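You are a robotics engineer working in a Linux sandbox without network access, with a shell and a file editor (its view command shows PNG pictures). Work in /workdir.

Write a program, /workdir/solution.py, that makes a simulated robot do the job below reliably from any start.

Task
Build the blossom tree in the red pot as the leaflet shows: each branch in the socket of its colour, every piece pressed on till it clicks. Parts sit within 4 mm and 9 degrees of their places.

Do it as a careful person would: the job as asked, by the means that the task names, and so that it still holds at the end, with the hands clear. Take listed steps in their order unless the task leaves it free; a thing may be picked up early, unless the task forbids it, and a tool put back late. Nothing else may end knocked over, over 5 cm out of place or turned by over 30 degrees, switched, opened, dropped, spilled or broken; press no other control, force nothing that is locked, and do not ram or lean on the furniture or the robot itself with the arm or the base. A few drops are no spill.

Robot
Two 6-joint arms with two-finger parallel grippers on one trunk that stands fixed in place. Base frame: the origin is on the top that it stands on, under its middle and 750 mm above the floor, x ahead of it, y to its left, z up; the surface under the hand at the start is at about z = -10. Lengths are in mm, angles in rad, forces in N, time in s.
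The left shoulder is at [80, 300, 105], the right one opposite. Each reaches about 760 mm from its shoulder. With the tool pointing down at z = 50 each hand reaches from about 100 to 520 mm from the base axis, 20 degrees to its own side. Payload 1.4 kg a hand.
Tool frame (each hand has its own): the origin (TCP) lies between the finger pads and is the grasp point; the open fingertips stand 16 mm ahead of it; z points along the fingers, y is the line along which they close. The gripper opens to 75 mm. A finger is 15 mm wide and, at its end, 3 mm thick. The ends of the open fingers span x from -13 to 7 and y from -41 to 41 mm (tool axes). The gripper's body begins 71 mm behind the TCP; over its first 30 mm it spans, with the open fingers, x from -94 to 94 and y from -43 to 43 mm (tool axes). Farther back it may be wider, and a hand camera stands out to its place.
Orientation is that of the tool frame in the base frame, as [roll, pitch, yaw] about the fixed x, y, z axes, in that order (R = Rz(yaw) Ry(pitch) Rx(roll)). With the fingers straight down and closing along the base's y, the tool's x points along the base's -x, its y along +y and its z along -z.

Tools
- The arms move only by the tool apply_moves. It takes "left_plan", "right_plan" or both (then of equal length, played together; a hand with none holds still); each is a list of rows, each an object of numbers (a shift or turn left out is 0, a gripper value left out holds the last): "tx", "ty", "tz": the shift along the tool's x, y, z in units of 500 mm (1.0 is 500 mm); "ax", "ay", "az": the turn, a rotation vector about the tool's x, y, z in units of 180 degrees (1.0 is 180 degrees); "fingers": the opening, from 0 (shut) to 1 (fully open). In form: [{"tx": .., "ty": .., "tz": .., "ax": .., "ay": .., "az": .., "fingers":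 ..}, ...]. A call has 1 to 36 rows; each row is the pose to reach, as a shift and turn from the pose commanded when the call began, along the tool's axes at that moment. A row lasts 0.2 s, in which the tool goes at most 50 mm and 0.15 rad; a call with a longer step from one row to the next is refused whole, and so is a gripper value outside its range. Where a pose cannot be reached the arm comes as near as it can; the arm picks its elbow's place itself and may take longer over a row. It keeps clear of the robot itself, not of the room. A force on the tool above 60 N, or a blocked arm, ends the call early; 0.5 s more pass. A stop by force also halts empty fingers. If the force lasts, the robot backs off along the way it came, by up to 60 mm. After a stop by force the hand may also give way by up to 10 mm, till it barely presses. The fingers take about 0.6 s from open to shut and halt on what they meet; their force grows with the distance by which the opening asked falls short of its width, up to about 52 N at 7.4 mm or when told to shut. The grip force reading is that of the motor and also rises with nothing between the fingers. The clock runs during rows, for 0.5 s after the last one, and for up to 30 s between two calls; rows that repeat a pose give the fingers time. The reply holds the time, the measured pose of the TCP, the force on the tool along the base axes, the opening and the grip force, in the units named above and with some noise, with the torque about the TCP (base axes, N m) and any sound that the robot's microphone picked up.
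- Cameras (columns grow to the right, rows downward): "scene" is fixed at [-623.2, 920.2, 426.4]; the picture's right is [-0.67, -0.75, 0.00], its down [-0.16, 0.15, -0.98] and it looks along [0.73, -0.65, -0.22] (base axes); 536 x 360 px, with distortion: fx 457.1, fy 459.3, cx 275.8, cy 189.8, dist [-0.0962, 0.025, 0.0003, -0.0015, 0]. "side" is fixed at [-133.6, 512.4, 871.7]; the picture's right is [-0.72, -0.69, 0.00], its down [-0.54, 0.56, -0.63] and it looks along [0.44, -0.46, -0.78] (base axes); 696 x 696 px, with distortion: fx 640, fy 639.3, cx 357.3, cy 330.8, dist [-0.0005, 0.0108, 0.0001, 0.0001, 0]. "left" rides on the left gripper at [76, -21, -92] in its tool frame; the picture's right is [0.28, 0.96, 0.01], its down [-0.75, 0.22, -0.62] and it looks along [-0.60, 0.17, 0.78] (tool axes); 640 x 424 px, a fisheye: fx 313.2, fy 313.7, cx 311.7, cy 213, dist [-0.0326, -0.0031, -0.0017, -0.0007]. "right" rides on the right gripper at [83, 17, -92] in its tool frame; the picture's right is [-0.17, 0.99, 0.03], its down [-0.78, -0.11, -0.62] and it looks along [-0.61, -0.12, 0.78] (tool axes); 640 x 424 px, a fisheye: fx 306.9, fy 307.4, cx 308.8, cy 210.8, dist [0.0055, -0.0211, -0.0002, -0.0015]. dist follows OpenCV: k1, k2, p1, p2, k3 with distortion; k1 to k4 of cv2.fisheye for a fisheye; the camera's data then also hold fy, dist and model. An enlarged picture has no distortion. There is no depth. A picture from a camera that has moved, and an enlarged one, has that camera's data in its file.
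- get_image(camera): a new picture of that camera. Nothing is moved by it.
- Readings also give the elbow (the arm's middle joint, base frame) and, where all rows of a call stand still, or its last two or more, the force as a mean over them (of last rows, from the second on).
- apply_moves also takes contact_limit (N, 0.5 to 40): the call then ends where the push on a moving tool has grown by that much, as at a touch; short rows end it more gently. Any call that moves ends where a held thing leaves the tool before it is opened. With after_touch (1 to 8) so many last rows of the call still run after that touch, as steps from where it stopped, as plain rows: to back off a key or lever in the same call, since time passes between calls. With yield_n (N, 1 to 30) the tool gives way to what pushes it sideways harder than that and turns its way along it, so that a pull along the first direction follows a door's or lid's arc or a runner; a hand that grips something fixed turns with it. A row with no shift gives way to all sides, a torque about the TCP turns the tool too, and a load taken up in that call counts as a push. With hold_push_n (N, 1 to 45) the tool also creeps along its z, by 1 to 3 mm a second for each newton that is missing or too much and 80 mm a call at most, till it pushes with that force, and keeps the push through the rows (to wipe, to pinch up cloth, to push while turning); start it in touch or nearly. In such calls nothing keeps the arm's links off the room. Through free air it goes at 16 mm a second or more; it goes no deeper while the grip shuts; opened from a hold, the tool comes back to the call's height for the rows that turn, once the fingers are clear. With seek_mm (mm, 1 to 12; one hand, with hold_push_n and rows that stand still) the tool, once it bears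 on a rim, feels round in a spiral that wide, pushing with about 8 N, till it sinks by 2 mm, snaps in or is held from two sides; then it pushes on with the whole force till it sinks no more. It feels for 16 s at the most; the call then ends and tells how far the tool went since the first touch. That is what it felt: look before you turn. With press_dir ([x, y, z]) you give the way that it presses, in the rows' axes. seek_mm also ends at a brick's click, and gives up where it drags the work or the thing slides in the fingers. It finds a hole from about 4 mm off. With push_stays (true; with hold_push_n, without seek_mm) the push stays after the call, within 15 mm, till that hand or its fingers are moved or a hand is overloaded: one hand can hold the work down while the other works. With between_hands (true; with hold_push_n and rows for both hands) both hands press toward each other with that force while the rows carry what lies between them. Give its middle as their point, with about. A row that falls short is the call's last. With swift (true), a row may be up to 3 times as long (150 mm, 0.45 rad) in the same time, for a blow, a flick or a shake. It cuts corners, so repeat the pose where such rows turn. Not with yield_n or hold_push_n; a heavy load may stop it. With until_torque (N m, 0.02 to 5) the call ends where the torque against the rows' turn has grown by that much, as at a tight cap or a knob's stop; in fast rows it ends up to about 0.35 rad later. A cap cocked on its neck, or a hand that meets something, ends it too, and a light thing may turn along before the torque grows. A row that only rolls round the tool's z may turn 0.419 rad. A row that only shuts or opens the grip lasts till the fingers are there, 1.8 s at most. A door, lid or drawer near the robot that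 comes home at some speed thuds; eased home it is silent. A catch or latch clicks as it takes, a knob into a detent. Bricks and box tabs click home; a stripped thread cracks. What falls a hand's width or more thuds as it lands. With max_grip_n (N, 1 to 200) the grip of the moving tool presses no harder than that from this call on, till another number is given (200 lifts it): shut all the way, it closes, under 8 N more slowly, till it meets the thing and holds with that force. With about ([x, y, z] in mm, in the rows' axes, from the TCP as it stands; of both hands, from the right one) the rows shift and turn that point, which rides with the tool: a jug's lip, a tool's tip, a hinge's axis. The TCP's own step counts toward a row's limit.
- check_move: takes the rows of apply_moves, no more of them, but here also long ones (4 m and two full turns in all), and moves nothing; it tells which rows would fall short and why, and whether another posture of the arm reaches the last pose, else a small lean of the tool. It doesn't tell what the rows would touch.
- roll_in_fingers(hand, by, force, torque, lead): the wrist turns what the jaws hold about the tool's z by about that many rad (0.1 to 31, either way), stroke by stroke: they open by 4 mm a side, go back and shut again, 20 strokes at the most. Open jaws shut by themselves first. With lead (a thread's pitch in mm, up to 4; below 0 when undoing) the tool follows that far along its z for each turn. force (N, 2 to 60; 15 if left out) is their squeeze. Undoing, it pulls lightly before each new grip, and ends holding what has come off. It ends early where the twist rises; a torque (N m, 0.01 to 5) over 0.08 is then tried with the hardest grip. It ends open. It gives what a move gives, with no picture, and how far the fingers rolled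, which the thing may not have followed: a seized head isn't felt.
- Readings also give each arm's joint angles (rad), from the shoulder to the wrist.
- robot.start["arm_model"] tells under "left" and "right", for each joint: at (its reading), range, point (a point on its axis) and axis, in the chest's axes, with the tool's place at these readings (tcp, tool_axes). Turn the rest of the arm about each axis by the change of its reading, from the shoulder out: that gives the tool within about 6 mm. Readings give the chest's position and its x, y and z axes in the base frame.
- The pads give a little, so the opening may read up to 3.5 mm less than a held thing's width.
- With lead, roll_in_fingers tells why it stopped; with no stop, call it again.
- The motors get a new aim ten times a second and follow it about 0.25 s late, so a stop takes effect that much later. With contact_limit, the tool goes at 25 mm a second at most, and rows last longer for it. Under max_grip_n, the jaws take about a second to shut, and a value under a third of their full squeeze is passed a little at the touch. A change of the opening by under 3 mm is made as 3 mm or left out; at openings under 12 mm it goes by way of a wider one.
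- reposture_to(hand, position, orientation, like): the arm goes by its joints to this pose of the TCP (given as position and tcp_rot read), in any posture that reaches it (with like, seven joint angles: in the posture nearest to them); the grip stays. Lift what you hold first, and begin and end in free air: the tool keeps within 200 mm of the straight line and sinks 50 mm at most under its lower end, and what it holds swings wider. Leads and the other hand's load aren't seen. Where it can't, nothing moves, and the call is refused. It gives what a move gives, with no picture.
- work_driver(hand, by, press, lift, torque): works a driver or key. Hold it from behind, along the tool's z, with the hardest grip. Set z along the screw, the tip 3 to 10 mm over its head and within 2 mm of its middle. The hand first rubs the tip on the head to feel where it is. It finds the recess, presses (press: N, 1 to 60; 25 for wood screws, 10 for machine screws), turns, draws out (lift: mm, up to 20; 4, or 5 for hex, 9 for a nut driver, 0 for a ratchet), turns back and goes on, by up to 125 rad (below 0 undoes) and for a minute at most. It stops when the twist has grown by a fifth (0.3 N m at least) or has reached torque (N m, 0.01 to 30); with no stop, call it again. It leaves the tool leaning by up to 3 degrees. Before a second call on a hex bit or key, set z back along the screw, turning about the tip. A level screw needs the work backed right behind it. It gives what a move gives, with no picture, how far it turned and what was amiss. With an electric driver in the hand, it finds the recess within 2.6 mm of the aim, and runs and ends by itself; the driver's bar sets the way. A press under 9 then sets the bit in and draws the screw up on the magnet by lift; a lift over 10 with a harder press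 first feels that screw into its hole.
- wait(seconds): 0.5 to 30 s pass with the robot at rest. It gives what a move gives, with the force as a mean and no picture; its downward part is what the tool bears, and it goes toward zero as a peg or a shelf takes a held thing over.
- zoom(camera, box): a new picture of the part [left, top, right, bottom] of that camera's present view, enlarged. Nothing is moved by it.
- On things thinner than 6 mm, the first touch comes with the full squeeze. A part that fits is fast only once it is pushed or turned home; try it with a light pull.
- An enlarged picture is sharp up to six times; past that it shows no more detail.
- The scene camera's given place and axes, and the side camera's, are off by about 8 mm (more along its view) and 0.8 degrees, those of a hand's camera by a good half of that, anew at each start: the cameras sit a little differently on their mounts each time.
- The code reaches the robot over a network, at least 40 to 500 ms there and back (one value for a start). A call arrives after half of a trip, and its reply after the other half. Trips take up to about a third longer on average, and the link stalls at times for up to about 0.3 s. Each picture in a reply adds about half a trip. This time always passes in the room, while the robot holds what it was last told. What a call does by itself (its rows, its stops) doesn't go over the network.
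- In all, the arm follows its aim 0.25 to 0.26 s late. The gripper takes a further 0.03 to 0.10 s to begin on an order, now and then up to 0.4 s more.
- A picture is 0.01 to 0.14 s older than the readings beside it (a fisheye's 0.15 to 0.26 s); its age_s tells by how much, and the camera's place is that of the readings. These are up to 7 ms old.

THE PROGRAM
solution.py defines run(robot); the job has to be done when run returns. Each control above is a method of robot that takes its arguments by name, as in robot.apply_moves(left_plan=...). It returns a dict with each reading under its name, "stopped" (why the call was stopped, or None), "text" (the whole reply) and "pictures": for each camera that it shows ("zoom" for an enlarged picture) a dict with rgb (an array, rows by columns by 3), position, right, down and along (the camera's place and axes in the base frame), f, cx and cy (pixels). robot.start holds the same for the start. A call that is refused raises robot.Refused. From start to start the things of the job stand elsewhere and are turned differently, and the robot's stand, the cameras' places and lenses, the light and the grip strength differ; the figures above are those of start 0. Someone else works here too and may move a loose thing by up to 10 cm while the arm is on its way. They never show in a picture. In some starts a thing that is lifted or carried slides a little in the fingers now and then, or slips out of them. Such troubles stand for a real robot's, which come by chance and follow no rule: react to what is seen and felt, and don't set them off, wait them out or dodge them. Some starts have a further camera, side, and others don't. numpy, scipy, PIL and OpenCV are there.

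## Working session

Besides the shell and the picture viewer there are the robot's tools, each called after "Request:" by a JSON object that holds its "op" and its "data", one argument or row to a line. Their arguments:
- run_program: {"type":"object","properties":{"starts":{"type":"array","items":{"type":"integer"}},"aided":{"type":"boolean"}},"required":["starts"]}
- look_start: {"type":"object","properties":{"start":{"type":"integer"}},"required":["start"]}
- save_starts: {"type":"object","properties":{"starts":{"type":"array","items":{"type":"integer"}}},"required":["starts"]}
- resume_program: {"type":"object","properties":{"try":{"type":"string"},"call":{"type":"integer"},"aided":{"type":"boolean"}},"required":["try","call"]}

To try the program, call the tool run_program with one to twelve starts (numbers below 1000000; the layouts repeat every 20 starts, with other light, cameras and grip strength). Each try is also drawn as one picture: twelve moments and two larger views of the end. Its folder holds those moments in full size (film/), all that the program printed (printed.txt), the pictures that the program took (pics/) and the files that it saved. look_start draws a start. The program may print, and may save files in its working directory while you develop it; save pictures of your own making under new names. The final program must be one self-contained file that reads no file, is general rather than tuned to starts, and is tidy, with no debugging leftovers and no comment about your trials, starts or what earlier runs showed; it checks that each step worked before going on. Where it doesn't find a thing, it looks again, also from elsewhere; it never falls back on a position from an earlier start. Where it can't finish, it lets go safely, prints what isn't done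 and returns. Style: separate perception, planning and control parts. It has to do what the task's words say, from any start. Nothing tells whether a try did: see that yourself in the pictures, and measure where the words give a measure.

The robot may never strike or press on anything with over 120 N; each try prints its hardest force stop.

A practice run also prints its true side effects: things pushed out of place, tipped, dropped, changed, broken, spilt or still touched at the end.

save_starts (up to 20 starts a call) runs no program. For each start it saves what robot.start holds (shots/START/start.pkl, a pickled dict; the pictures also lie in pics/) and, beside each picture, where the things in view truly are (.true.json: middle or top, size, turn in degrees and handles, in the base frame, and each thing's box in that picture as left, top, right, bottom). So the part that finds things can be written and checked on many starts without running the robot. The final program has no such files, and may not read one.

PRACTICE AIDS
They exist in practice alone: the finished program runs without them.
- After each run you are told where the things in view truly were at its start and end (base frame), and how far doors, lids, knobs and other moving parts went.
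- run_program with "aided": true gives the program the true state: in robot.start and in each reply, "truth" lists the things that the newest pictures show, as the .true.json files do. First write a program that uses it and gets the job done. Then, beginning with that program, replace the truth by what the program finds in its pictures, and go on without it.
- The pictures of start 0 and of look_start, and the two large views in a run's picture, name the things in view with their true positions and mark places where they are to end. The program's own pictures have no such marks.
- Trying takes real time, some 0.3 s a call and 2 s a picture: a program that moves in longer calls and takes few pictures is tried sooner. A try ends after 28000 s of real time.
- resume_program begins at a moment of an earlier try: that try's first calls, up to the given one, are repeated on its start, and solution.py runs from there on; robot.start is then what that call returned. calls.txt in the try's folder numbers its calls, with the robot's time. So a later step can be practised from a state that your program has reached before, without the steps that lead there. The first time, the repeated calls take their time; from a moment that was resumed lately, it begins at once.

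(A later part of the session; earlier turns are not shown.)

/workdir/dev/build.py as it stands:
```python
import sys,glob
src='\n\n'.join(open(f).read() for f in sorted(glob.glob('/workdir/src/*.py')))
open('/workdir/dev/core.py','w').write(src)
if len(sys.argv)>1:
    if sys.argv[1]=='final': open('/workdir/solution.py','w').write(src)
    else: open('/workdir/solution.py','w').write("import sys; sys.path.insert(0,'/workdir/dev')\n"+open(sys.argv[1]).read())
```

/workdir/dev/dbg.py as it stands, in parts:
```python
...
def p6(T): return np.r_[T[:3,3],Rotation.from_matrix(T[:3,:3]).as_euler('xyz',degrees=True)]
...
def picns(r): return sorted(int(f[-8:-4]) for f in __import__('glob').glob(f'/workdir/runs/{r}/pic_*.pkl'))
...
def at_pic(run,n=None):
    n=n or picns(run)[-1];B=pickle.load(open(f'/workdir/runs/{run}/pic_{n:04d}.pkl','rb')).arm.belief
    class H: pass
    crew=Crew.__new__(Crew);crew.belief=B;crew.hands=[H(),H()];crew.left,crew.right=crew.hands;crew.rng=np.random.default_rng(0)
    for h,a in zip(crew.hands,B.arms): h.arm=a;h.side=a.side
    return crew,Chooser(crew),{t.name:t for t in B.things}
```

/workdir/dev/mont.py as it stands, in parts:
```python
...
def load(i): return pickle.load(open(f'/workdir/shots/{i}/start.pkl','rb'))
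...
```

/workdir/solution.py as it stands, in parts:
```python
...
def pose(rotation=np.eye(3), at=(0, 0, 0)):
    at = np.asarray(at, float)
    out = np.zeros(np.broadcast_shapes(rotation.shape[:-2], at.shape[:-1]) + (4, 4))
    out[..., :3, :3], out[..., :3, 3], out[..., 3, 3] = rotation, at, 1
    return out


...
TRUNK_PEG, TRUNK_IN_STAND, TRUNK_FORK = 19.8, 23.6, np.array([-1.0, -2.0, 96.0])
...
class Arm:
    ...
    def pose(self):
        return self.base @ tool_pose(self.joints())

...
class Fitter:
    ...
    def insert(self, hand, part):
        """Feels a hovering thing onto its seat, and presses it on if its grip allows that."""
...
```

```bash
cd /workdir; cmp solution.py dev/sol_062.py && echo same; diff -rq src dev/src_062; cd dev; python3 build.py >/dev/null; cat > /tmp/t.py <<'E'
import sys;sys.path.insert(0,'/workdir/dev')
from dbg import *
r='063_start13'
ns=picns(r);print(ns)
for n in ns[20::4]:
    crew,ch,T=at_pic(r,n);B=crew.belief
    print(n,'table %.1f scale %.3f'%(B.table,B.scale),'pot',p6(T['pot'].pose()).round(1),'red',p6(T['red branch'].pose())[:3].round(1) if 'red branch' in T else '', 'trunk',p6(T['trunk'].pose()).round(1))
print(TRUNK_IN_STAND,TRUNK_PEG)
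E
python3 /tmp/t.py; cmp ../solution.py sol_062.py
```

```text
same
[4, 6, 8, 10, 12, 14, 16, 18, 20, 22, 24, 26, 28, 31, 33, 35, 37, 39, 41, 43, 45, 47, 49, 51, 54, 56, 58, 60, 62, 64, 69, 71, 73, 75, 77, 79, 81, 84, 86, 90, 95, 98, 101, 103, 105, 107, 109, 111, 113, 115, 119, 124, 127, 129, 131, 133, 135, 137, 139, 142, 144, 152, 154, 156, 165, 174, 179, 181, 187, 196, 206, 208, 214, 220, 228, 230, 239, 248, 255, 257, 266, 272, 280, 282, 291, 297, 305, 308, 312, 313, 315, 316, 327, 328]
45 table -5.7 scale 0.949 pot [272.  100.9  36.5  -0.1   0.2   7. ] red [230.1 491.9  13.9] trunk [380.1 172.8  16.7   0.    0.    5.7]
54 table -5.5 scale 0.950 pot [273.  101.4  36.6  -0.1   0.3   7. ] red [230.3 491.7  14. ] trunk [379.8 172.8  16.9   0.   -0.1   5.7]
62 table -5.3 scale 0.950 pot [270.7 101.5  36.8  -0.1   0.3   6.5] red [230.8 492.1  14.2] trunk [378.  172.1  17.1   0.   -0.    5.3]
73 table -3.2 scale 0.953 pot [270.3 101.1  39.1  -0.1   0.3   6.5] red [230.7 492.5  16.4] trunk [378.1 172.   19.3   0.   -0.1   5.4]
81 table -3.2 scale 0.953 pot [270.3 101.1  39.1  -0.1   0.3   6.5] red [230.7 492.5  16.4] trunk [378.1 172.   19.3   0.   -0.1   5.4]
95 table -2.8 scale 0.953 pot [270.1 101.2  39.4  -0.1   0.3   6.6] red [230.8 492.4  16.7] trunk [377.6 172.2  19.5  -0.   -0.1   5.4]
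105 table -2.8 scale 0.953 pot [270.1 101.2  39.4  -0.1   0.3   6.6] red [230.8 492.4  16.7] trunk [377.6 172.2  19.5  -0.   -0.1   5.4]
113 table -0.2 scale 0.953 pot [270.9 101.2  42.   -0.1   0.3   6.7] red [230.7 492.3  19.4] trunk [ 428.2   56.1   14.5   -8.9   69.2 -116.1]
127 table 0.3 scale 0.953 pot [270.9 100.6  42.5  -0.1   0.3   6.7] red [230.8 492.2  19.9] trunk [ 428.1   57.    14.2   -9.6   69.2 -116.8]
135 table 0.3 scale 0.953 pot [270.9 100.6  42.5  -0.1   0.3   6.7] red [230.8 492.2  19.9] trunk [ 428.1   57.    14.2   -9.6   69.2 -116.8]
144 table 1.3 scale 0.952 pot [271.3 101.7  43.5  -0.    0.3   6.8] red [230.6 492.8  20.9] trunk [ 403.9   -1.    15.5  -64.    28.2 -153. ]
165 table 1.3 scale 0.952 pot [271.3 101.7  43.5  -0.    0.3   6.8] red [230.6 492.8  20.9] trunk [377.5 173.6  38.6   0.3  -0.1   5.9]
187 table 1.3 scale 0.952 pot [271.3 101.7  43.5  -0.    0.3   6.8] red [230.6 492.8  20.9] trunk [378.1 172.9  42.5   0.3  -0.2   5.6]
214 table 1.3 scale 0.952 pot [271.3 101.7  43.5  -0.    0.3   6.8] red [230.6 492.8  20.9] trunk [377.7 173.4  42.1   0.1  -0.1   5.5]
239 table 1.3 scale 0.952 pot [271.3 101.7  43.5  -0.    0.3   6.8] red [230.6 492.8  20.9] trunk [378.3 172.3  45.4   0.3  -0.5   5.2]
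266 table 1.3 scale 0.952 pot [271.3 101.7  43.5  -0.    0.3   6.8] red [230.6 492.8  20.9] trunk [376.9 171.9  43.6   0.2   0.    5.6]
291 table 1.3 scale 0.952 pot [271.3 101.7  43.5  -0.    0.3   6.8] red [230.6 492.8  20.9] trunk [377.9 172.2  43.4   0.2  -0.1   5.3]
312 table 1.3 scale 0.952 pot [270.5 101.2  43.5  -0.1   0.3   6.7] red [230.6 492.7  20.9] trunk [272.7  99.3  68.9  -0.4   0.    6.5]
327 table 1.3 scale 0.952 pot [270.9 101.7  43.5  -0.1   0.3   6.6] red [230.6 492.8  20.9] trunk [270.9 101.7  43.5  -0.1   0.3   6.6]
23.6 19.8
```

```bash
cd /workdir; cat src/20_kit.py | sed -n 1,226p; cat dev/build.py
```

```text
# ======================================================================================
# The kit's shapes, at nominal size; the true size is one common factor that is measured
# ======================================================================================

# How each material looks: hue and its tolerance (degrees), least and most saturation, least and
# most brightness.
HUES = {
    "bark": (18, 16, 0.25, 0.6, 0, 115), "pin": (72, 16, 0.35, 0.85, 50, 999),
    "red": (358, 17, 0.45, 1, 0, 999), "blue": (222, 22, 0.45, 1, 0, 999),
    "green": (130, 24, 0.42, 1, 0, 999), "white": (0, 180, 0, 0.14, 110, 999),
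    "stem": (95, 28, 0.42, 1, 0, 130), "petal": (49, 12, 0.6, 1, 0, 999),
    "leaf": (112, 26, 0.45, 1, 0, 999), "dark": (25, 40, 0, 0.5, 0, 90),
    "finger": (0, 180, 0, 0.15, 0, 90),
}
MATERIALS = list(HUES) + ["robot", "plain"]  # the last two only hide what lies behind them
PLAIN = MATERIALS.index("plain")


class Shape:
    """Convex solids for the cameras, balls and boxes for the planner, and colour probes.

    A probe (point, material, weight) tells what a search should or should not see at a point.
    """

    def __init__(self, solids, balls=(), boxes=(), probes=()):
        self.materials = np.array([MATERIALS.index(material) for material, _ in solids])
        self.points = np.vstack([points for _, points in solids])
        self.starts = np.cumsum([0] + [len(points) for _, points in solids])
        self.centre = (self.points.min(0) + self.points.max(0)) / 2
        self.size = 2 * norm(self.points - self.centre, axis=1).max()
        self.balls = np.vstack(balls) if len(balls) else np.zeros((0, 4))
        self.boxes, self.probes = list(boxes), list(probes)


def lathe(profile, at=(0, 0, 0)):
    return np.vstack([1.008 * r * ring(20) + z * Z for r, z in profile]) + at


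def block(levels, frame=np.eye(4)):
    return carry(frame, [[i * x, j * y, z] for x, y, z in levels for i in (1, -1) for j in (1, -1)])


def oval(levels, count=72):
    rim = ring(count) / norm(ring(count), 3.94, axis=1, keepdims=True)
    return np.vstack([rim * [x, y, 0] + z * Z for x, y, z in levels])


def box(low, high):
    """A box for the planner: its middle's frame and its half sizes."""
    return pose(at=np.add(low, high) / 2), np.subtract(high, low) / 2


def balls_at(centres, radius):
    return np.c_[centres, np.full(len(centres), radius)]


def limb_curve(knots):
    return CubicSpline(np.linspace(0, 1, len(knots)), knots)


def limb(knots, pieces, material="bark"):
    """Solids and balls of a bent limb through knots (x, y, z, radius)."""
    curve, shares = limb_curve(knots), np.linspace(0, 1, pieces + 1)
    along = unit(curve(shares, 1)[:, :3])
    u = unit(np.cross(along, np.cross(along[0], along[-1] + [0.013, 0.017, 0.01])))
    rims = [c[:3] + 1.008 * c[3] * ring(20) @ np.array([a, b, Z])
            for c, a, b in zip(curve(shares), u, np.cross(along, u))]
    return ([(material, np.vstack(rims[i:i + 2])) for i in range(pieces)],
            curve(np.linspace(0, 1, 2 * pieces)))


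PIN_HEIGHT, COLLAR_HEIGHT = 8.8, 4.5


def twig(knots, pieces=6):
    """A limb that ends in a collar with an upright pin."""
    solids, balls = limb(knots, pieces)
    pin = knots[-1, :3] + COLLAR_HEIGHT * Z
    solids += [("pin", lathe([(1.95, 0), (1.95, 6.4), (1.56, 7.8), (0.88, PIN_HEIGHT)], pin)),
               ("bark", lathe([(4.0, -COLLAR_HEIGHT), (4.45, -1.6), (4.45, 0)], pin))]
    probes = [(b[:3], "bark", 0.3) for b in balls[1::2]] + [(pin + 4 * Z, "pin", 1.0)]
    return solids, np.vstack([balls, [*(pin - 2 * Z), 5], [*(pin + 6 * Z), 3]]), probes


BRANCH_LENGTHS = {"red": 100.9, "blue": 95.7, "white": 88.75, "green": 82.9}
BRANCH_PINS = {"tip": (100, 0, 38.6), "left": (48.8, 26.5, 44.7), "right": (49.8, -27.6, 32.7)}
BRANCH_LIMBS = {
    "tip": [(6.25, -0.25, 9.5, 5.07), (16.7, 1.84, 11.0, 5.25), (35.6, 1.55, 12.7, 4.58),
            (58, -3.1, 13.1, 4.32), (84, -0.7, 16.85, 3.78)],
    "left": [(29.1, 2.9, 12.9, 4.04), (42.9, 19.6, 22.9, 3.47)],
    "right": [(29.7, 0.6, 12.3, 3.96), (43.4, -19.25, 11.1, 3.51)],
}
BRANCH_PEG, BRANCH_CUBE_TOP, BRANCH_IN_RACK = 15.0, 14.4, 20.5


def branch_stretch(colour):
    return np.array([BRANCH_LENGTHS[colour] / 100, 1, 1, 1])


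def branch_pin(colour, name):
    return BRANCH_PINS[name] * branch_stretch(colour)[:3]


def branch_knots(colour, name):
    end = branch_pin(colour, name) - COLLAR_HEIGHT * Z
    return np.vstack([BRANCH_LIMBS[name] * branch_stretch(colour), [*end, 3.18]])


def branch_shape(colour):
    """The origin is under the middle of the coloured cube; x runs outwards along the limb."""
    stretch = branch_stretch(colour)
    solids = [(colour, block([(6.74, 6.44, 0), (6.74, 6.44, 12.4), (5.1, 4.45, BRANCH_CUBE_TOP)]))]
    balls = [balls_at(block([(3.4, 3.1, 3.3), (3.4, 3.1, 10.5)]), 4),
             ball_row([0, 0, -4, 4], [0, 0, 4 - BRANCH_PEG, 4], 2)]
    probes = [(3.5 * side + 9 * Z, colour, 1.0) for side in ring(4)]
    probes += [(20 * side + 7 * Z, colour, -0.3) for side in ring(6)]
    for name in BRANCH_LIMBS:
        part = twig(branch_knots(colour, name), 10 if name == "tip" else 6)
        solids, balls, probes = solids + part[0], balls + [part[1]], probes + part[2]
    probes += [(np.array([x, y, 14]) * stretch[:3], "bark", -0.5)
               for x in (14, 72, 84) for y in (-13, 13)]
    return Shape(solids, balls, probes=probes)


TRUNK_STEM = [(1.7, 6.4, 4.8, 10.1), (-1.35, -3.2, 26.7, 10.8), (-1.0, 0, 48.8, 9.5),
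              (1.4, 3.0, 70.8, 8.5), (-2.3, -5.0, 92.7, 5.4)]
CROWN_PINS = {"left": np.array([-7.24, 24.02, 129.56]), "right": np.array([-4.46, -24.5, 117.72])}
CROWN_LIMBS = {"left": [(0.1, -0.16, 89.9, 5.5), (-4.7, 16.3, 108.1, 4.3)],
               "right": [(-0.1, -2.0, 89.1, 5.4), (-3.1, -17.9, 98.2, 4.4)]}
SOCKETS = {"red": upright((-15.24, -26.48, 37.29), -119.75 * DEG),
           "blue": upright((-12.36, 27.96, 46.98), 113.7 * DEG),
           "white": upright((21.92, -20.87, 62.89), -43.5 * DEG),
           "green": upright((23.02, 19.88, 72.61), 40.0 * DEG)}
TRUNK_PEG, TRUNK_IN_STAND, TRUNK_FORK = 19.8, 23.6, np.array([-1.0, -2.0, 96.0])


def crown_knots(name):
    return np.vstack([CROWN_LIMBS[name], [*(CROWN_PINS[name] - COLLAR_HEIGHT * Z), 2.84]])


def trunk_shape():
    """The origin is under the middle of the foot; the axes are those of the pot."""
    solids, stem = limb(TRUNK_STEM, 10)
    solids.append(("bark", lathe([(15, 0), (11.2, 16)], -0.3 * X)))
    balls = [stem, balls_at(9 * ring(8) + 4 * Z, 6),
             ball_row([0, 0, -5, 8], [0, 0, 6 - TRUNK_PEG, 8], 2)]
    probes = [(b[:3], "bark", 0.3) for b in stem[::2]]
    for name in CROWN_LIMBS:
        part = twig(crown_knots(name))
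        solids, balls, probes = solids + part[0], balls + [part[1]], probes + part[2]
    for colour, seat in SOCKETS.items():
        x, y, z = seat[:3, 3]
        solids.append((colour, block([(7.5, 6.6, -17.6), (8.1, 7.15, -16.6), (8.1, 7.15, -0.7),
                                      (7.4, 6.5, 0)], seat)))
        stub = limb([(0.2 * x, 0.2 * y, z - 30, 5.5), (0.6 * x, 0.6 * y, z - 27, 5),
                     (x, y, z - 21, 4)], 3, "plain")
        solids += stub[0]
        balls += [stub[1], balls_at(block([(4.1, 3.2, -4.2), (4.1, 3.2, -13.4)], seat), 4.8)]
        probes += [(seat[:3, 3] - 7 * Z + 4 * side, colour, 0.5) for side in ring(4)]
    return Shape(solids, balls, probes=probes)


POT_HEIGHT, POT_FOOT, POT_LEAST_WEIGHT = 44.4, (49.25, 66.6), 7.2


def pot_shape():
    """The origin is on top of the socket; the front, with the yellow mark, faces along -x."""
    solids = [("red", oval([(62, 83.6, -1.2), (62.9, 84.74, -2.55), (62.3, 84.6, -7.8)])),
              ("plain", oval([(59.8, 82.9, -6.6), (*POT_FOOT, -POT_HEIGHT)])),
              ("dark", block([(10.4, 12.3, -3.8), (10.4, 12.3, -0.4), (10, 11.9, 0)]))]
    probes = [(p, "red", 1.0) for p in oval([(57, 79, 0)], 24)]
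    probes += [(p, "red", -0.7) for p in oval([(71, 93, 0)], 24)]
    probes += [(p, "red", -0.4) for p in oval([(38, 58, 0), (20, 30, 0)], 12)]
    return Shape(solids, boxes=[box((-62, -84, -POT_HEIGHT), (62, 84, 1))], probes=probes)


# Rings of five petals: distance and height of a petal's middle, half its length, its slope, and
# the turn of the ring.
PETAL_RINGS = [(8.63, 14.36, 8.0, 0.5, 0.0), (6.94, 17.1, 8.47, 0.7, 36 * DEG)]
PETALS = {"blossom": ("petal", 6.9), "sprig": ("leaf", 4.0)}  # material and half width
FLOWER_STEM = [(4.44, 0), (4.78, 6.7), (7.1, 11.6)]
FLOWER_HEAD, FLOWER_WIDTH, BOARD_HEIGHT = 18.0, 27.8, 10.0
FLOWER_RESTS = (0, 56, 90, 180)  # the leans at which a flower can lie, in degrees


def flower_shape(kind, pinch=X, ratio=1.0):
    """The origin is under the middle of the stem.  A grip squashes it to a ratio along a line."""
    material, width = PETALS[kind]
    solids = [("stem", lathe(FLOWER_STEM[i:i + 2])) for i in range(len(FLOWER_STEM) - 1)]
    solids.append((material, lathe([(5.2, 12.6), (3.7, 20)])))
    for out, up, length, slope, phase in PETAL_RINGS:
        petal = np.vstack([ring(12) * [length, width, 0] + z * Z for z in (-0.27, 0.27)])
        petal = carry(pose(about(Y, -slope), (out, 0, up)), petal)
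        solids += [(material, petal @ about(Z, phase + k * 72 * DEG).T) for k in range(5)]
    squash = np.eye(3) - (1 - ratio) * np.outer(pinch, pinch)
    balls = [[0, 0, 4.5, 5], [0, 0, 14, 8], balls_at(10.5 * ring(10) + FLOWER_HEAD * Z, 5)]
    return Shape([(material, points @ squash) for material, points in solids], balls)


def board_balls(pegs):
    """Balls for the flowers' board and the pegs on it, given their feet."""
    return np.vstack([balls_at(pegs + 5 * Z, 3.5), balls_at(pegs - 83 * Z, 80)])


# Where the leaflet shows pots and blossoms: to the left of its middle, and up from its foot.
LEAFLET_PRINT = {
    "red": [(180, 203), (165, 199), (140, 198), (125, 203), (60, 195), (-60, 195), (-160, 195),
            (38, 19), (10, 18)],
    "petal": [(111, 176), (10, 176), (-91, 176), (-191, 177), (111, 87), (164, 56), (138, 51),
              (-97, 73), (-137, 69), (-156, 75), (-118, 38), (-136, 39), (-158, 37), (-84, 20),
              (-105, 19), (-171, 19)]}


def leaning_box(lean, low, high):
    middle, half = box(low, high)
    return pose(about(Y, lean)) @ middle, half


def leaflet_shape(lean=30 * DEG):
    """The origin is in the middle of its foot.  The box holds the largest one, with its prop."""
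    sheet = pose(about(Y, lean))
    probes = [(carry(sheet, (0, left, up + above)), colour, weight)
              for colour, marks in LEAFLET_PRINT.items() for left, up in marks
              for above, weight in ((0, 1.0), (16, -1.0))]
    return Shape([("plain", block([(1, 210, 0), (1, 210, 303)], sheet))], probes=probes,
                 boxes=[leaning_box(lean, (-14, -238, -40), (300, 238, 340))])
import sys,glob
src='\n\n'.join(open(f).read() for f in sorted(glob.glob('/workdir/src/*.py')))
open('/workdir/dev/core.py','w').write(src)
if len(sys.argv)>1:
    if sys.argv[1]=='final': open('/workdir/solution.py','w').write(src)
    else: open('/workdir/solution.py','w').write("import sys; sys.path.insert(0,'/workdir/dev')\n"+open(sys.argv[1]).read())
```

```bash
cd /workdir; ls shots | sort -n | tr '\n' ' '; ls shots/3 shots/3/pics; python3 - <<'E'
import json,glob
f=glob.glob('/workdir/shots/3/pics/*scene.true.json')[0]
d=json.load(open(f))
d=d if isinstance(d,list) else d.get('things',d)
for t in d:
    s=json.dumps(t)
    if 'leaf' in s.lower() and 'sprig' not in s.lower(): print(s[:300])
print(len(d))
E
sed -n 439,523p src/30_perception.py
```

```text
0 1 2 3 4 5 6 7 8 9 10 11 12 13 14 15 16 17 18 19 shots/3:
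pics
start.pkl

shots/3/pics:
000_left.json
000_left.png
000_left.true.json
000_right.json
000_right.png
000_right.true.json
000_scene.json
000_scene.png
000_scene.true.json
000_side.json
000_side.png
000_side.true.json
16
def align(belief, picture, owners):
    """Fits the belief to a picture; gives for each owner the share of its outline that fits."""
    taken, cov, shares = np.zeros(len(belief.cov)), belief.cov, {}
    for stage, reach_mm in enumerate((None, 3.0, 2.0, 1.3, 0.8, 0.5)):
        if stage in (0, 1, 3):
            expected = outlines(belief, picture, owners)
        to_camera, motion = inverse(picture.arm.camera()), picture.arm.camera_motion()
        parts, shares = [], {}
        for outline in expected:
            outline.place(picture, to_camera)
            link = relative_rows(belief, outline.owner, motion)
            rows = outline_rows(picture, outline)
            doubt = np.sqrt(np.percentile((rows @ (link @ belief.cov @ link.T) * rows).sum(1), 90))
            if reach_mm is None:
                if doubt < outline.per_mm:
                    continue
                shift, _ = find_shift(picture, outline, min(3 * doubt, 200))
                misses = outline.normals @ shift
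                weights = np.full(len(rows), 8 / len(rows) / outline.per_mm**2)
            else:
                reach = max(2.5, min(reach_mm * outline.per_mm * max(1, doubt / outline.per_mm / 6),
                                     3 * doubt + outline.per_mm))
                misses, scores = find_edges(picture, outline, reach)
                weights = ((scores > 0.08) * np.minimum(scores / 0.3, 1) / 2
                           / (1 + (misses / (0.4 * reach)) ** 2) ** 2 / max(1, reach / 4) ** 2)
                near = abs(misses) < max(1.2, 0.3 * outline.per_mm)
                shares[outline.owner] = np.mean((scores > 0.08) & near)
            parts.append((link, *evidence(outline, rows, misses, weights)))
        if parts:
            link, weights, pulls = zip(*parts)
            step, cov = belief.solve(np.vstack(link), block_diag(*weights), np.hstack(pulls), taken)
            belief.nudge(step - taken)
            taken = step
    belief.cov = cov
    return shares


FITS = 0.4  # the share of an outline that has to lie on edges for a thing to count as seen


def observe(belief, picture, owners):
    """Takes in those of the owners that the picture bears out; gives their shares."""
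    picture.arm.read(picture.reading, picture.opening)
    before = belief.snapshot()
    while owners:
        shares = align(belief, picture, owners)
        owners = [owner for owner, share in shares.items() if share >= FITS]
        if len(owners) == len(shares):
            return shares
        belief.restore(before)
    return {}


def locate(belief, picture, thing, guesses, reach_mm, companions=()):
    """Fits a thing from the likeliest of some guessed poses in its holder; gives its share."""
    picture.arm.read(picture.reading, picture.opening)
    before, to_camera, rated = belief.snapshot(), inverse(picture.arm.camera()), []
    for guess in guesses:
        thing.local = guess
        for outline in outlines(belief, picture, [thing]):
            outline.place(picture, to_camera)
            rated.append((find_shift(picture, outline, reach_mm * outline.per_mm)[1], guess))
    best, result = 0.0, before
    for _, guess in sorted(rated, key=lambda pair: -pair[0])[:3]:
        belief.restore(before)
        thing.move_to(guess)
        share = observe(belief, picture, [thing, *companions]).get(thing, 0.0)
        if share > best + 0.02:
            best, result = share, belief.snapshot()
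    belief.restore(result)
    return best


def fit_mount(belief, pictures):
    """Finds a camera's place on its hand from pictures of the fingers; tells if that worked."""
    arm, before = pictures[0].arm, belief.snapshot()
    best, result = 0.7, before
    for depth in (0, 5, -5, 10, -10, 15, -15):
        belief.restore(before)
        arm.mount = arm.mount @ pose(at=depth * Z)
        share = min(observe(belief, picture, [arm]).get(arm, 0) for picture in pictures)
        if share > best + 0.02:
            best, result = share, belief.snapshot()
    belief.restore(result)
    return result is not before
```

```bash
cd /workdir; cat src/40_planning.py
```

```text
# ======================================================================================
# Planning: free space, paths, viewpoints and grasps
# ======================================================================================

FAR = 40.0  # clearances beyond this are not told apart
AMPLE = 7.5  # a clearance that is as good as any for close work
JOINT_MARGIN = 0.05
FLATTEST = 42 * DEG  # the tool's greatest lean when it lays something on the table
LAYING_GAP = 6.0  # how near the fingertips then come to it at the most


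def moved_balls(frames, balls):
    centres = carry(frames, balls[:, :3])
    return np.concatenate([centres, np.broadcast_to(balls[:, 3:], centres.shape[:-1] + (1,))], -1)


def ball_gaps(balls, others):
    return (cdist(balls[:, :3], others[:, :3]) - others[:, 3]).min(1) - balls[:, 3]


def arm_balls(arm, joints, hand):
    """The balls of each link and of the hand, in one posture or in each of many."""
    frames = [arm.base @ frame for frame in links(np.nan_to_num(joints))]
    frames[5] = frames[5] @ TOOL_AT_ZERO
    return [moved_balls(frame, balls) for frame, balls in zip(frames, LINK_BALLS + [hand])]


def arms_apart(arm, postures, other, aims):
    """Whether each posture of an arm leaves room for aims of the other, as the robot demands."""
    hand = hand_balls(arm.opening, arm.mount[:3, 3])
    own, others = (np.concatenate(arm_balls(*pair, hand[hand[:, 3] > 10])[2:], -2)
                   for pair in ((arm, postures), (other, aims)))
    return np.array([ball_gaps(balls, others.reshape(-1, 4)).min() > 32 for balls in own], bool)


class Space:
    """What one arm, with what it holds, has to keep clear of at this moment.

    A wary space counts gaps the less, the farther from the fingertips they are, as a grip that is
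    slightly askew shifts those parts the most.  It may let the fingers brush things by some depth.
    """

    def __init__(self, belief, arm, opening=None, ignore=(), wary=False):
        self.arm, self.table, self.boxes, self.clumps = arm, belief.table, list(belief.fixtures), []
        self.hand = hand_balls(arm.opening if opening is None else opening, arm.mount[:3, 3])
        for thing in belief.things:
            if thing in ignore:
                continue
            balls, frame = thing.balls(), thing.pose()
            self.boxes += [(frame @ pose(at=belief.scale * middle[:3, 3]), belief.scale * half)
                           for middle, half in thing.shape.boxes]
            if thing.holder is arm:
                self.hand = np.vstack([self.hand, moved_balls(thing.local, balls)])
            elif len(balls):
                self.clumps.append(moved_balls(frame, balls))
        self.opaque, self.wary, self.brush = list(self.clumps), wary, 0.0
        if len(belief.pegs):
            self.clumps.append(board_balls(belief.pegs))
        for other in belief.arms:
            if other is not arm and other not in ignore:
                hand = hand_balls(other.opening, other.mount[:3, 3])
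                body = arm_balls(other, other.joints(), hand)
                self.opaque += body
                self.clumps += [balls + [0, 0, 0, 20] for balls in body]
        middles = [clump[:, :3].mean(0) for clump in self.clumps]
        self.bounds = [(m, (norm(c[:, :3] - m, axis=1) + c[:, 3]).max())
                       for m, c in zip(middles, self.clumps)]

    def gaps(self, balls):
        """The clearance of each ball."""
        centres, radii = balls[:, :3], balls[:, 3]
        gaps = np.minimum(centres[:, 2] - self.table - radii, FAR)
        for middle, half in self.boxes:
            beyond = abs(carry(inverse(middle), centres)) - half
            gaps = np.minimum(gaps, norm(np.maximum(beyond, 0), axis=1) - radii)
        for clump, (middle, radius) in zip(self.clumps, self.bounds):
            near = cdist(centres, [middle])[:, 0] - radii - radius < gaps
            if near.any():
                gaps[near] = np.minimum(gaps[near], ball_gaps(balls[near], clump))
        return gaps

    def room(self, points):
        return self.gaps(balls_at(points, 0))

    def leeway(self, joints):
        """How far each posture keeps the arm from itself; negative too near a joint's limit."""
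        foot, upper, *_, hand = arm_balls(self.arm, joints, self.hand)
        own = [ball_gaps(b, h).min() - 8 for h, b in zip(hand, np.concatenate([foot, upper], 1))]
        return np.where(self.arm.room(joints) > JOINT_MARGIN / 2,
                        np.minimum(own, unfolded(joints - self.arm.offset)), -FAR)

    def gap(self, joints):
        """The least gap between the arm and its surroundings in each posture."""
        moving = np.concatenate(arm_balls(self.arm, joints, self.hand)[1:], 1)
        gaps = self.gaps(moving.reshape(-1, 4)).reshape(moving.shape[:2])
        if self.wary:
            levers = np.maximum(1, norm(self.hand[:, :3], axis=1) / 45)
            gaps[:, -len(levers):] = gaps[:, -len(levers):] / levers + self.brush * (levers == 1)
        return gaps.min(1)

    def clearance(self, joints):
        joints = np.atleast_2d(joints)
        return np.where(self.leeway(joints) > 0, self.gap(joints), -FAR)

    def in_sight(self, eye, target, spare):
        """Whether nothing stands between an eye and the surroundings of a target."""
        near = target + spare * unit(eye - target)
        ray = ball_row([*near, 4], [*eye, 1], 30)
        return all(ball_gaps(ray, clump).min() > 0 for clump in self.opaque)


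def plan_path(space, start, goal, gap, rng, rounds):
    """Joint postures from start to goal that keep a gap, or as much of it as the ends allow."""
    arm, ends = space.arm, np.array([start, goal])
    end_gaps = space.gap(ends) - 0.7
    if space.clearance(goal)[0] < -3:
        return None

    def free_part(a, b):
        way = np.linspace(a, b, int(norm(b - a) / 0.02) + 2)
        for begin in range(0, len(way), 16):
            part = way[begin:begin + 16]
            away = cdist(part, ends)
            need = np.minimum(gap, (end_gaps + 2.5 * gap * away).min(1))
            blocked = (space.gap(part) < need) | ((space.leeway(part) < 0) & (away[:, 0] > 0.15))
            if blocked.any():
                return way[max(0, begin + blocked.argmax() - 3)], False
        return b, True

    def grow(tree, target):
        branch = min(tree, key=lambda path: norm(path[-1] - target))
        reached, whole = free_part(branch[-1], target)
        tree.append(branch + [reached])
        return whole

    trees, joined = ([[start]], [[goal]]), False
    if free_part(start, goal)[1]:
        return [start, goal]
    for tree, above in zip(trees, arm.joints_for(raised(arm.base @ tool_pose(ends), 2 * gap))):
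        if arm.room(above) > 0:
            grow(tree, above)
    for attempt in range(rounds):
        one, other = trees[attempt % 2], trees[1 - attempt % 2]
        joined = grow(other, one[-1][-1])
        if joined:
            break
        sampled = start + rng.uniform(-0.1, 1.1) * (goal - start) + rng.normal(0, 0.25, 6)
        grow(other, sampled - rng.uniform(0, 0.5) * np.array([0, 0.5, 1, 0, 0, 0]))
    if not joined:
        return None
    rest, path = trees[0][-1][1:] + trees[1][-1][::-1], [start]
    while rest:
        skip = next((i for i in range(len(rest) - 1, 0, -1) if free_part(path[-1], rest[i])[1]), 0)
        path, rest = path + [rest[skip]], rest[skip + 1:]
    return path


def viewpoints(space, target, distance, gap, rng, cost=None, spare=25.0, aside=0.3, count=6000):
    """Postures from which the arm's camera sees a target past its fingers, the best first.

    cost(joints, directions) rates postures; by default the nearest one is the best.
    """
    arm = space.arm
    outward = target - arm.base[:3, 3]
    turns = tool_turn(np.arctan2(outward[1], outward[0]) + rng.uniform(-1.9, 1.9, count),
                      rng.uniform(-0.3, 1.0, count), rng.normal(0, 0.25, count))
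    rays = unit(rng.uniform([-aside, -0.42, 1], [aside, -0.2, 1], (count, 3)))
    in_tool = carry(arm.mount, rays * rng.uniform(*distance, (count, 1)))
    tools = pose(turns, target - (turns @ in_tool[..., None])[..., 0])
    joints = arm.joints_for(tools)
    usable = (arm.room(joints) > 2 * JOINT_MARGIN) & (abs(joints[:, 4]) < 1.1)
    joints, eyes = joints[usable], (tools[usable] @ arm.mount)[:, :3, 3]
    costs = cost(joints, unit(target - eyes)) if cost else norm(joints - arm.joints(), axis=1)
    for i in np.argsort(costs):
        if space.clearance(joints[i])[0] >= gap and space.in_sight(eyes[i], target, spare):
            yield joints[i]


def fingertips_at(point, headings, tilts, rolls=(0,)):
    """Tool poses with the fingers' ends at a point, for all combinations of angles in degrees."""
    angles = np.meshgrid(headings, tilts, rolls, indexing="ij")
    return pose(tool_turn(*(a.ravel() * DEG for a in angles)), point) @ pose(at=-FINGERTIP)


def fingertips_on(point):
    """Tool poses in which the lowest corner of the shut fingers rests on a point."""
    tools = fingertips_at((0, 0, 0), range(0, 360, 10), range(-25, 41, 5), range(-24, 25, 6))
    corners = carry(tools, FINGERTIP + block([(3.8, 0.9, -1.8)]))
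    lowest = corners[np.arange(len(tools)), corners[..., 2].argmin(1)]
    return pose(at=point - lowest + 1.8 * Z) @ tools


def overlean(down, grips):
    """By how much the tool would lean too far if a direction in a thing's axes pointed down."""
    return np.maximum(angle_between(down, grips[..., :3, 2]) - FLATTEST, 0)


def laid_down(thing, down, grips):
    """Tool poses over a place on the table that turn a side of a thing down as far as may be."""
    down, balls = towards(down, grips[..., :3, 2], overlean(down, grips)) @ down, thing.balls()
    rotation = towards(down, -Z, angle_between(down, -Z))
    at = -rotation @ thing.shape.centre * thing.belief.scale
    fingertips = (down * carry(grips, FINGERTIP[None])[..., 0, :]).sum(-1)
    at[..., 2] = np.maximum((down @ balls[:, :3].T + balls[:, 3]).max(-1), fingertips + LAYING_GAP)
    return pose(rotation, at) @ grips


def way_out(space, tool, enough=AMPLE):
    """The straight way back from a tool pose that keeps most clear: its clearance and the way."""
    back, best = -tool[:3, 2], (-np.inf, None)
    for way in 40 * unit(np.array([Z + back, Z, back, back + tool[:3, 0]])):
        along = space.clearance(space.arm.joints_for(pose(at=np.outer([0.25, 0.5, 1], way)) @ tool))
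        best = max(best, (min(along.min(), 0.7 * along[-1]), way), key=first)
        if best[0] >= enough and along[-1] > 11:
            break
    return best


def strain(arm, joints, point, force):
    """How far past the joints their aims have to lie for a force at a point."""
    frames, torques = [arm.base @ frame for frame in links(joints)], []
    for frame, axis, pivot in zip(frames, JOINT_AXES, JOINT_POINTS):
        lever = point - frame[..., :3, :3] @ pivot - frame[..., :3, 3]
        torques.append((np.cross(lever, force) * (frame[..., :3, :3] @ axis)).sum(-1))
    return np.stack(torques, -1) / JOINT_STIFFNESS


def rate_pressing(space, tools, point, force):
    """Rates from 0 to 1 how well the arm can press down on a point from each of some tool poses."""
    joints = space.arm.joints_for(tools)
    past = strain(space.arm, joints, point, -force * Z)
    possible = space.arm.room(joints + past) > 0.002 * force
    possible[possible] = space.leeway((joints + past)[possible]) > 0
    return np.where(possible, np.exp(-(norm(past, axis=1) / 0.55) ** 2), 0)


def rate_tools(space, tools, rise, weights=1.0):
    """Rates tool poses to work at, from 0 (unusable) to their weights."""
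    arm = space.arm
    joints = arm.joints_for(tools)
    room = np.minimum(arm.room(joints), arm.room(arm.joints_for(raised(tools, rise))))
    bent = np.clip((joints[:, 2] - JOINT_LOW[2] - 0.3) / 0.3, 0, 1)
    usable = (room > JOINT_MARGIN) & (abs(joints[:, 4]) < 1.1)
    ratings = np.where(usable, weights * np.tanh(room / 0.17) * bent, 0)
    ratings[ratings > 0] *= np.clip(space.leeway(joints[ratings > 0]) / 6, 0, 1)
    chosen = np.flatnonzero(ratings)
    for i, gap in zip(chosen, np.minimum(space.gap(joints[chosen]), AMPLE)):
        if gap > 1:
            gap = min(gap, way_out(space, tools[i], gap)[0])
        ratings[i] *= max(gap - 1, 0) / (AMPLE - 1)
    return ratings


def rate_regrips(space, tools):
    """Rates how well what topples as it is let go can be taken again from straight above."""
    tips, ahead = carry(tools, FINGERTIP[None])[:, 0], tools[:, :3, 2]
    plumb = pose(towards(ahead, -Z, angle_between(ahead, -Z)), tips + 5 * Z) @ pose(at=-tips)
    return rate_tools(space, plumb @ tools, 10)


def novelty(tools, tried):
    """Rates from 0 to 1 how unlike some poses are to those that were tried in vain."""
    return np.prod([np.tanh(0.1 + norm(turn_vector(inverse(bad) @ tools), axis=1) / 0.4)
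                    for bad in tried], 0)


def rate_presses(space, point, force):
    """Tool poses for pressing on a point with the shut fingers, and their ratings.

    A pose that allows only a part of the force is rated low.
    """
    tools = fingertips_on(point)
    weights = [share**4 * rate_pressing(space, tools, point, share * force)
               for share in (1, 0.8, 0.65, 0.5)]
    return tools, rate_tools(space, raised(tools, 8), 10, np.max(weights, 0))
```

```bash
cd /workdir; rm -f view/a.png; python3 - <<'E'
import json,glob,cv2,numpy as np,os
d=json.load(open('/workdir/shots/3/pics/000_side.true.json'))
d=d if isinstance(d,list) else d.get('things',d)
print([ (t.get('name') if isinstance(t,dict) else t) for t in d])
print([n for n in range(20) if os.path.exists(f'shots/{n}/pics/000_side.png')])
E
ls runs/062_start552/pics | head -40 | tr '\n' ' '; ls dev | tr '\n' ' ' | cut -c1-1500
```

```text
['tree trunk', 'red banded branch', 'blue banded branch', 'white banded branch', 'green banded branch', 'yellow blossom', 'yellow blossom', 'yellow blossom', 'yellow blossom', 'green leaf sprig', 'yellow blossom', 'yellow blossom', 'green leaf sprig', 'yellow blossom', 'yellow blossom', 'green leaf sprig']
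[0, 1, 2, 3, 4, 5, 6, 7, 8, 9, 10, 11, 12, 13, 14, 15, 16, 17, 18, 19]
000_left.json 000_left.png 000_right.json 000_right.png 000_scene.json 000_scene.png 000_side.json 000_side.png 001_left.json 001_left.png 002_right.json 002_right.png 004_zoom.json 004_zoom.png 006_zoom.json 006_zoom.png 009_zoom.json 009_zoom.png 011_zoom.json 011_zoom.png 013_zoom.json 013_zoom.png 016_zoom.json 016_zoom.png 019_zoom.json 019_zoom.png 021_zoom.json 021_zoom.png 024_zoom.json 024_zoom.png 026_zoom.json 026_zoom.png 029_zoom.json 029_zoom.png 032_zoom.json 032_zoom.png 035_zoom.json 035_zoom.png 039_zoom.json 039_zoom.png __pycache__ ba0.pkl br0.pkl br1.pkl br2.pkl build.py core.py cov.py dbg.py e1.py e2.py e3.py e4.py e5.py e6.py e7.py e8.py e9.py ed.py edge0.py ends.py ev.sh explore.py f1.py f2.py f3.py f4.py f5.py f6.py f7.py fake.py fall.py fitn.py g1.py g2.py g3.py g4.py g5.py g6.py g7.py h1.py h2.py inject.json ins.py kin0.py leaf.py leafcheck.py lg.sh lib0.py lint.py m.py mock.py mock_all.txt mock_hard.txt mont.py p1.py q.py q.txt ref.pkl resume.json rs.py seq.py sm.sh snaps.py sol_062.py spot.py src_044 src_046 src_047 src_052 src_054 src_059 src_060 src_062 t1.py t2.py t3.py t4.py t5.py t6.py t7.py t8.py t9.py tr.py tru.py u1.py u2.py u3.py 
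```

```bash
cd /workdir; rm -f view/a.png; python3 - <<'E'
import json,glob,cv2,numpy as np,os
ims=[]
for n in range(20):
    d=json.load(open(f'shots/{n}/pics/000_side.true.json'));d=d if isinstance(d,list) else d.get('things',d)
    t=[t for t in d if t['name']=='tree trunk'][0]
    c=json.load(open(f'shots/{n}/pics/000_side.json'));im=cv2.imread(f'shots/{n}/pics/000_side.png')
    if n==0: print(t,list(c))
    u,v=np.meshgrid(np.linspace(330,-380,400),np.linspace(340,-40,210))
    P=np.stack([490+v*.5,u,v*.866-10],-1)-c['position']
    x,y,z=(P@np.array(c[k]) for k in('right','down','along'))
    o=cv2.remap(im,np.float32(c['cx']+c['f']*x/z),np.float32(c['cy']+c['f']*y/z),cv2.INTER_CUBIC)
    cv2.putText(o,str(n),(3,14),0,.5,(0,0,255),2);ims.append(o)
cv2.imwrite('view/a.png',np.vstack([np.hstack(ims[i:i+4]) for i in range(0,20,4)]))
E
```

```text
{'name': 'tree trunk', 'centre': [414.0, 143.0, 73.0], 'size': [76.0, 59.0, 159.0], 'yaw': -88.0, 'tilt': 0, 'foot_top_z': [-6.0, 153.0], 'box': [252, 320, 271, 333]} ['position', 'right', 'down', 'along', 'f', 'cx', 'cy', 'fy', 'dist', 'model', 'age_s']
```

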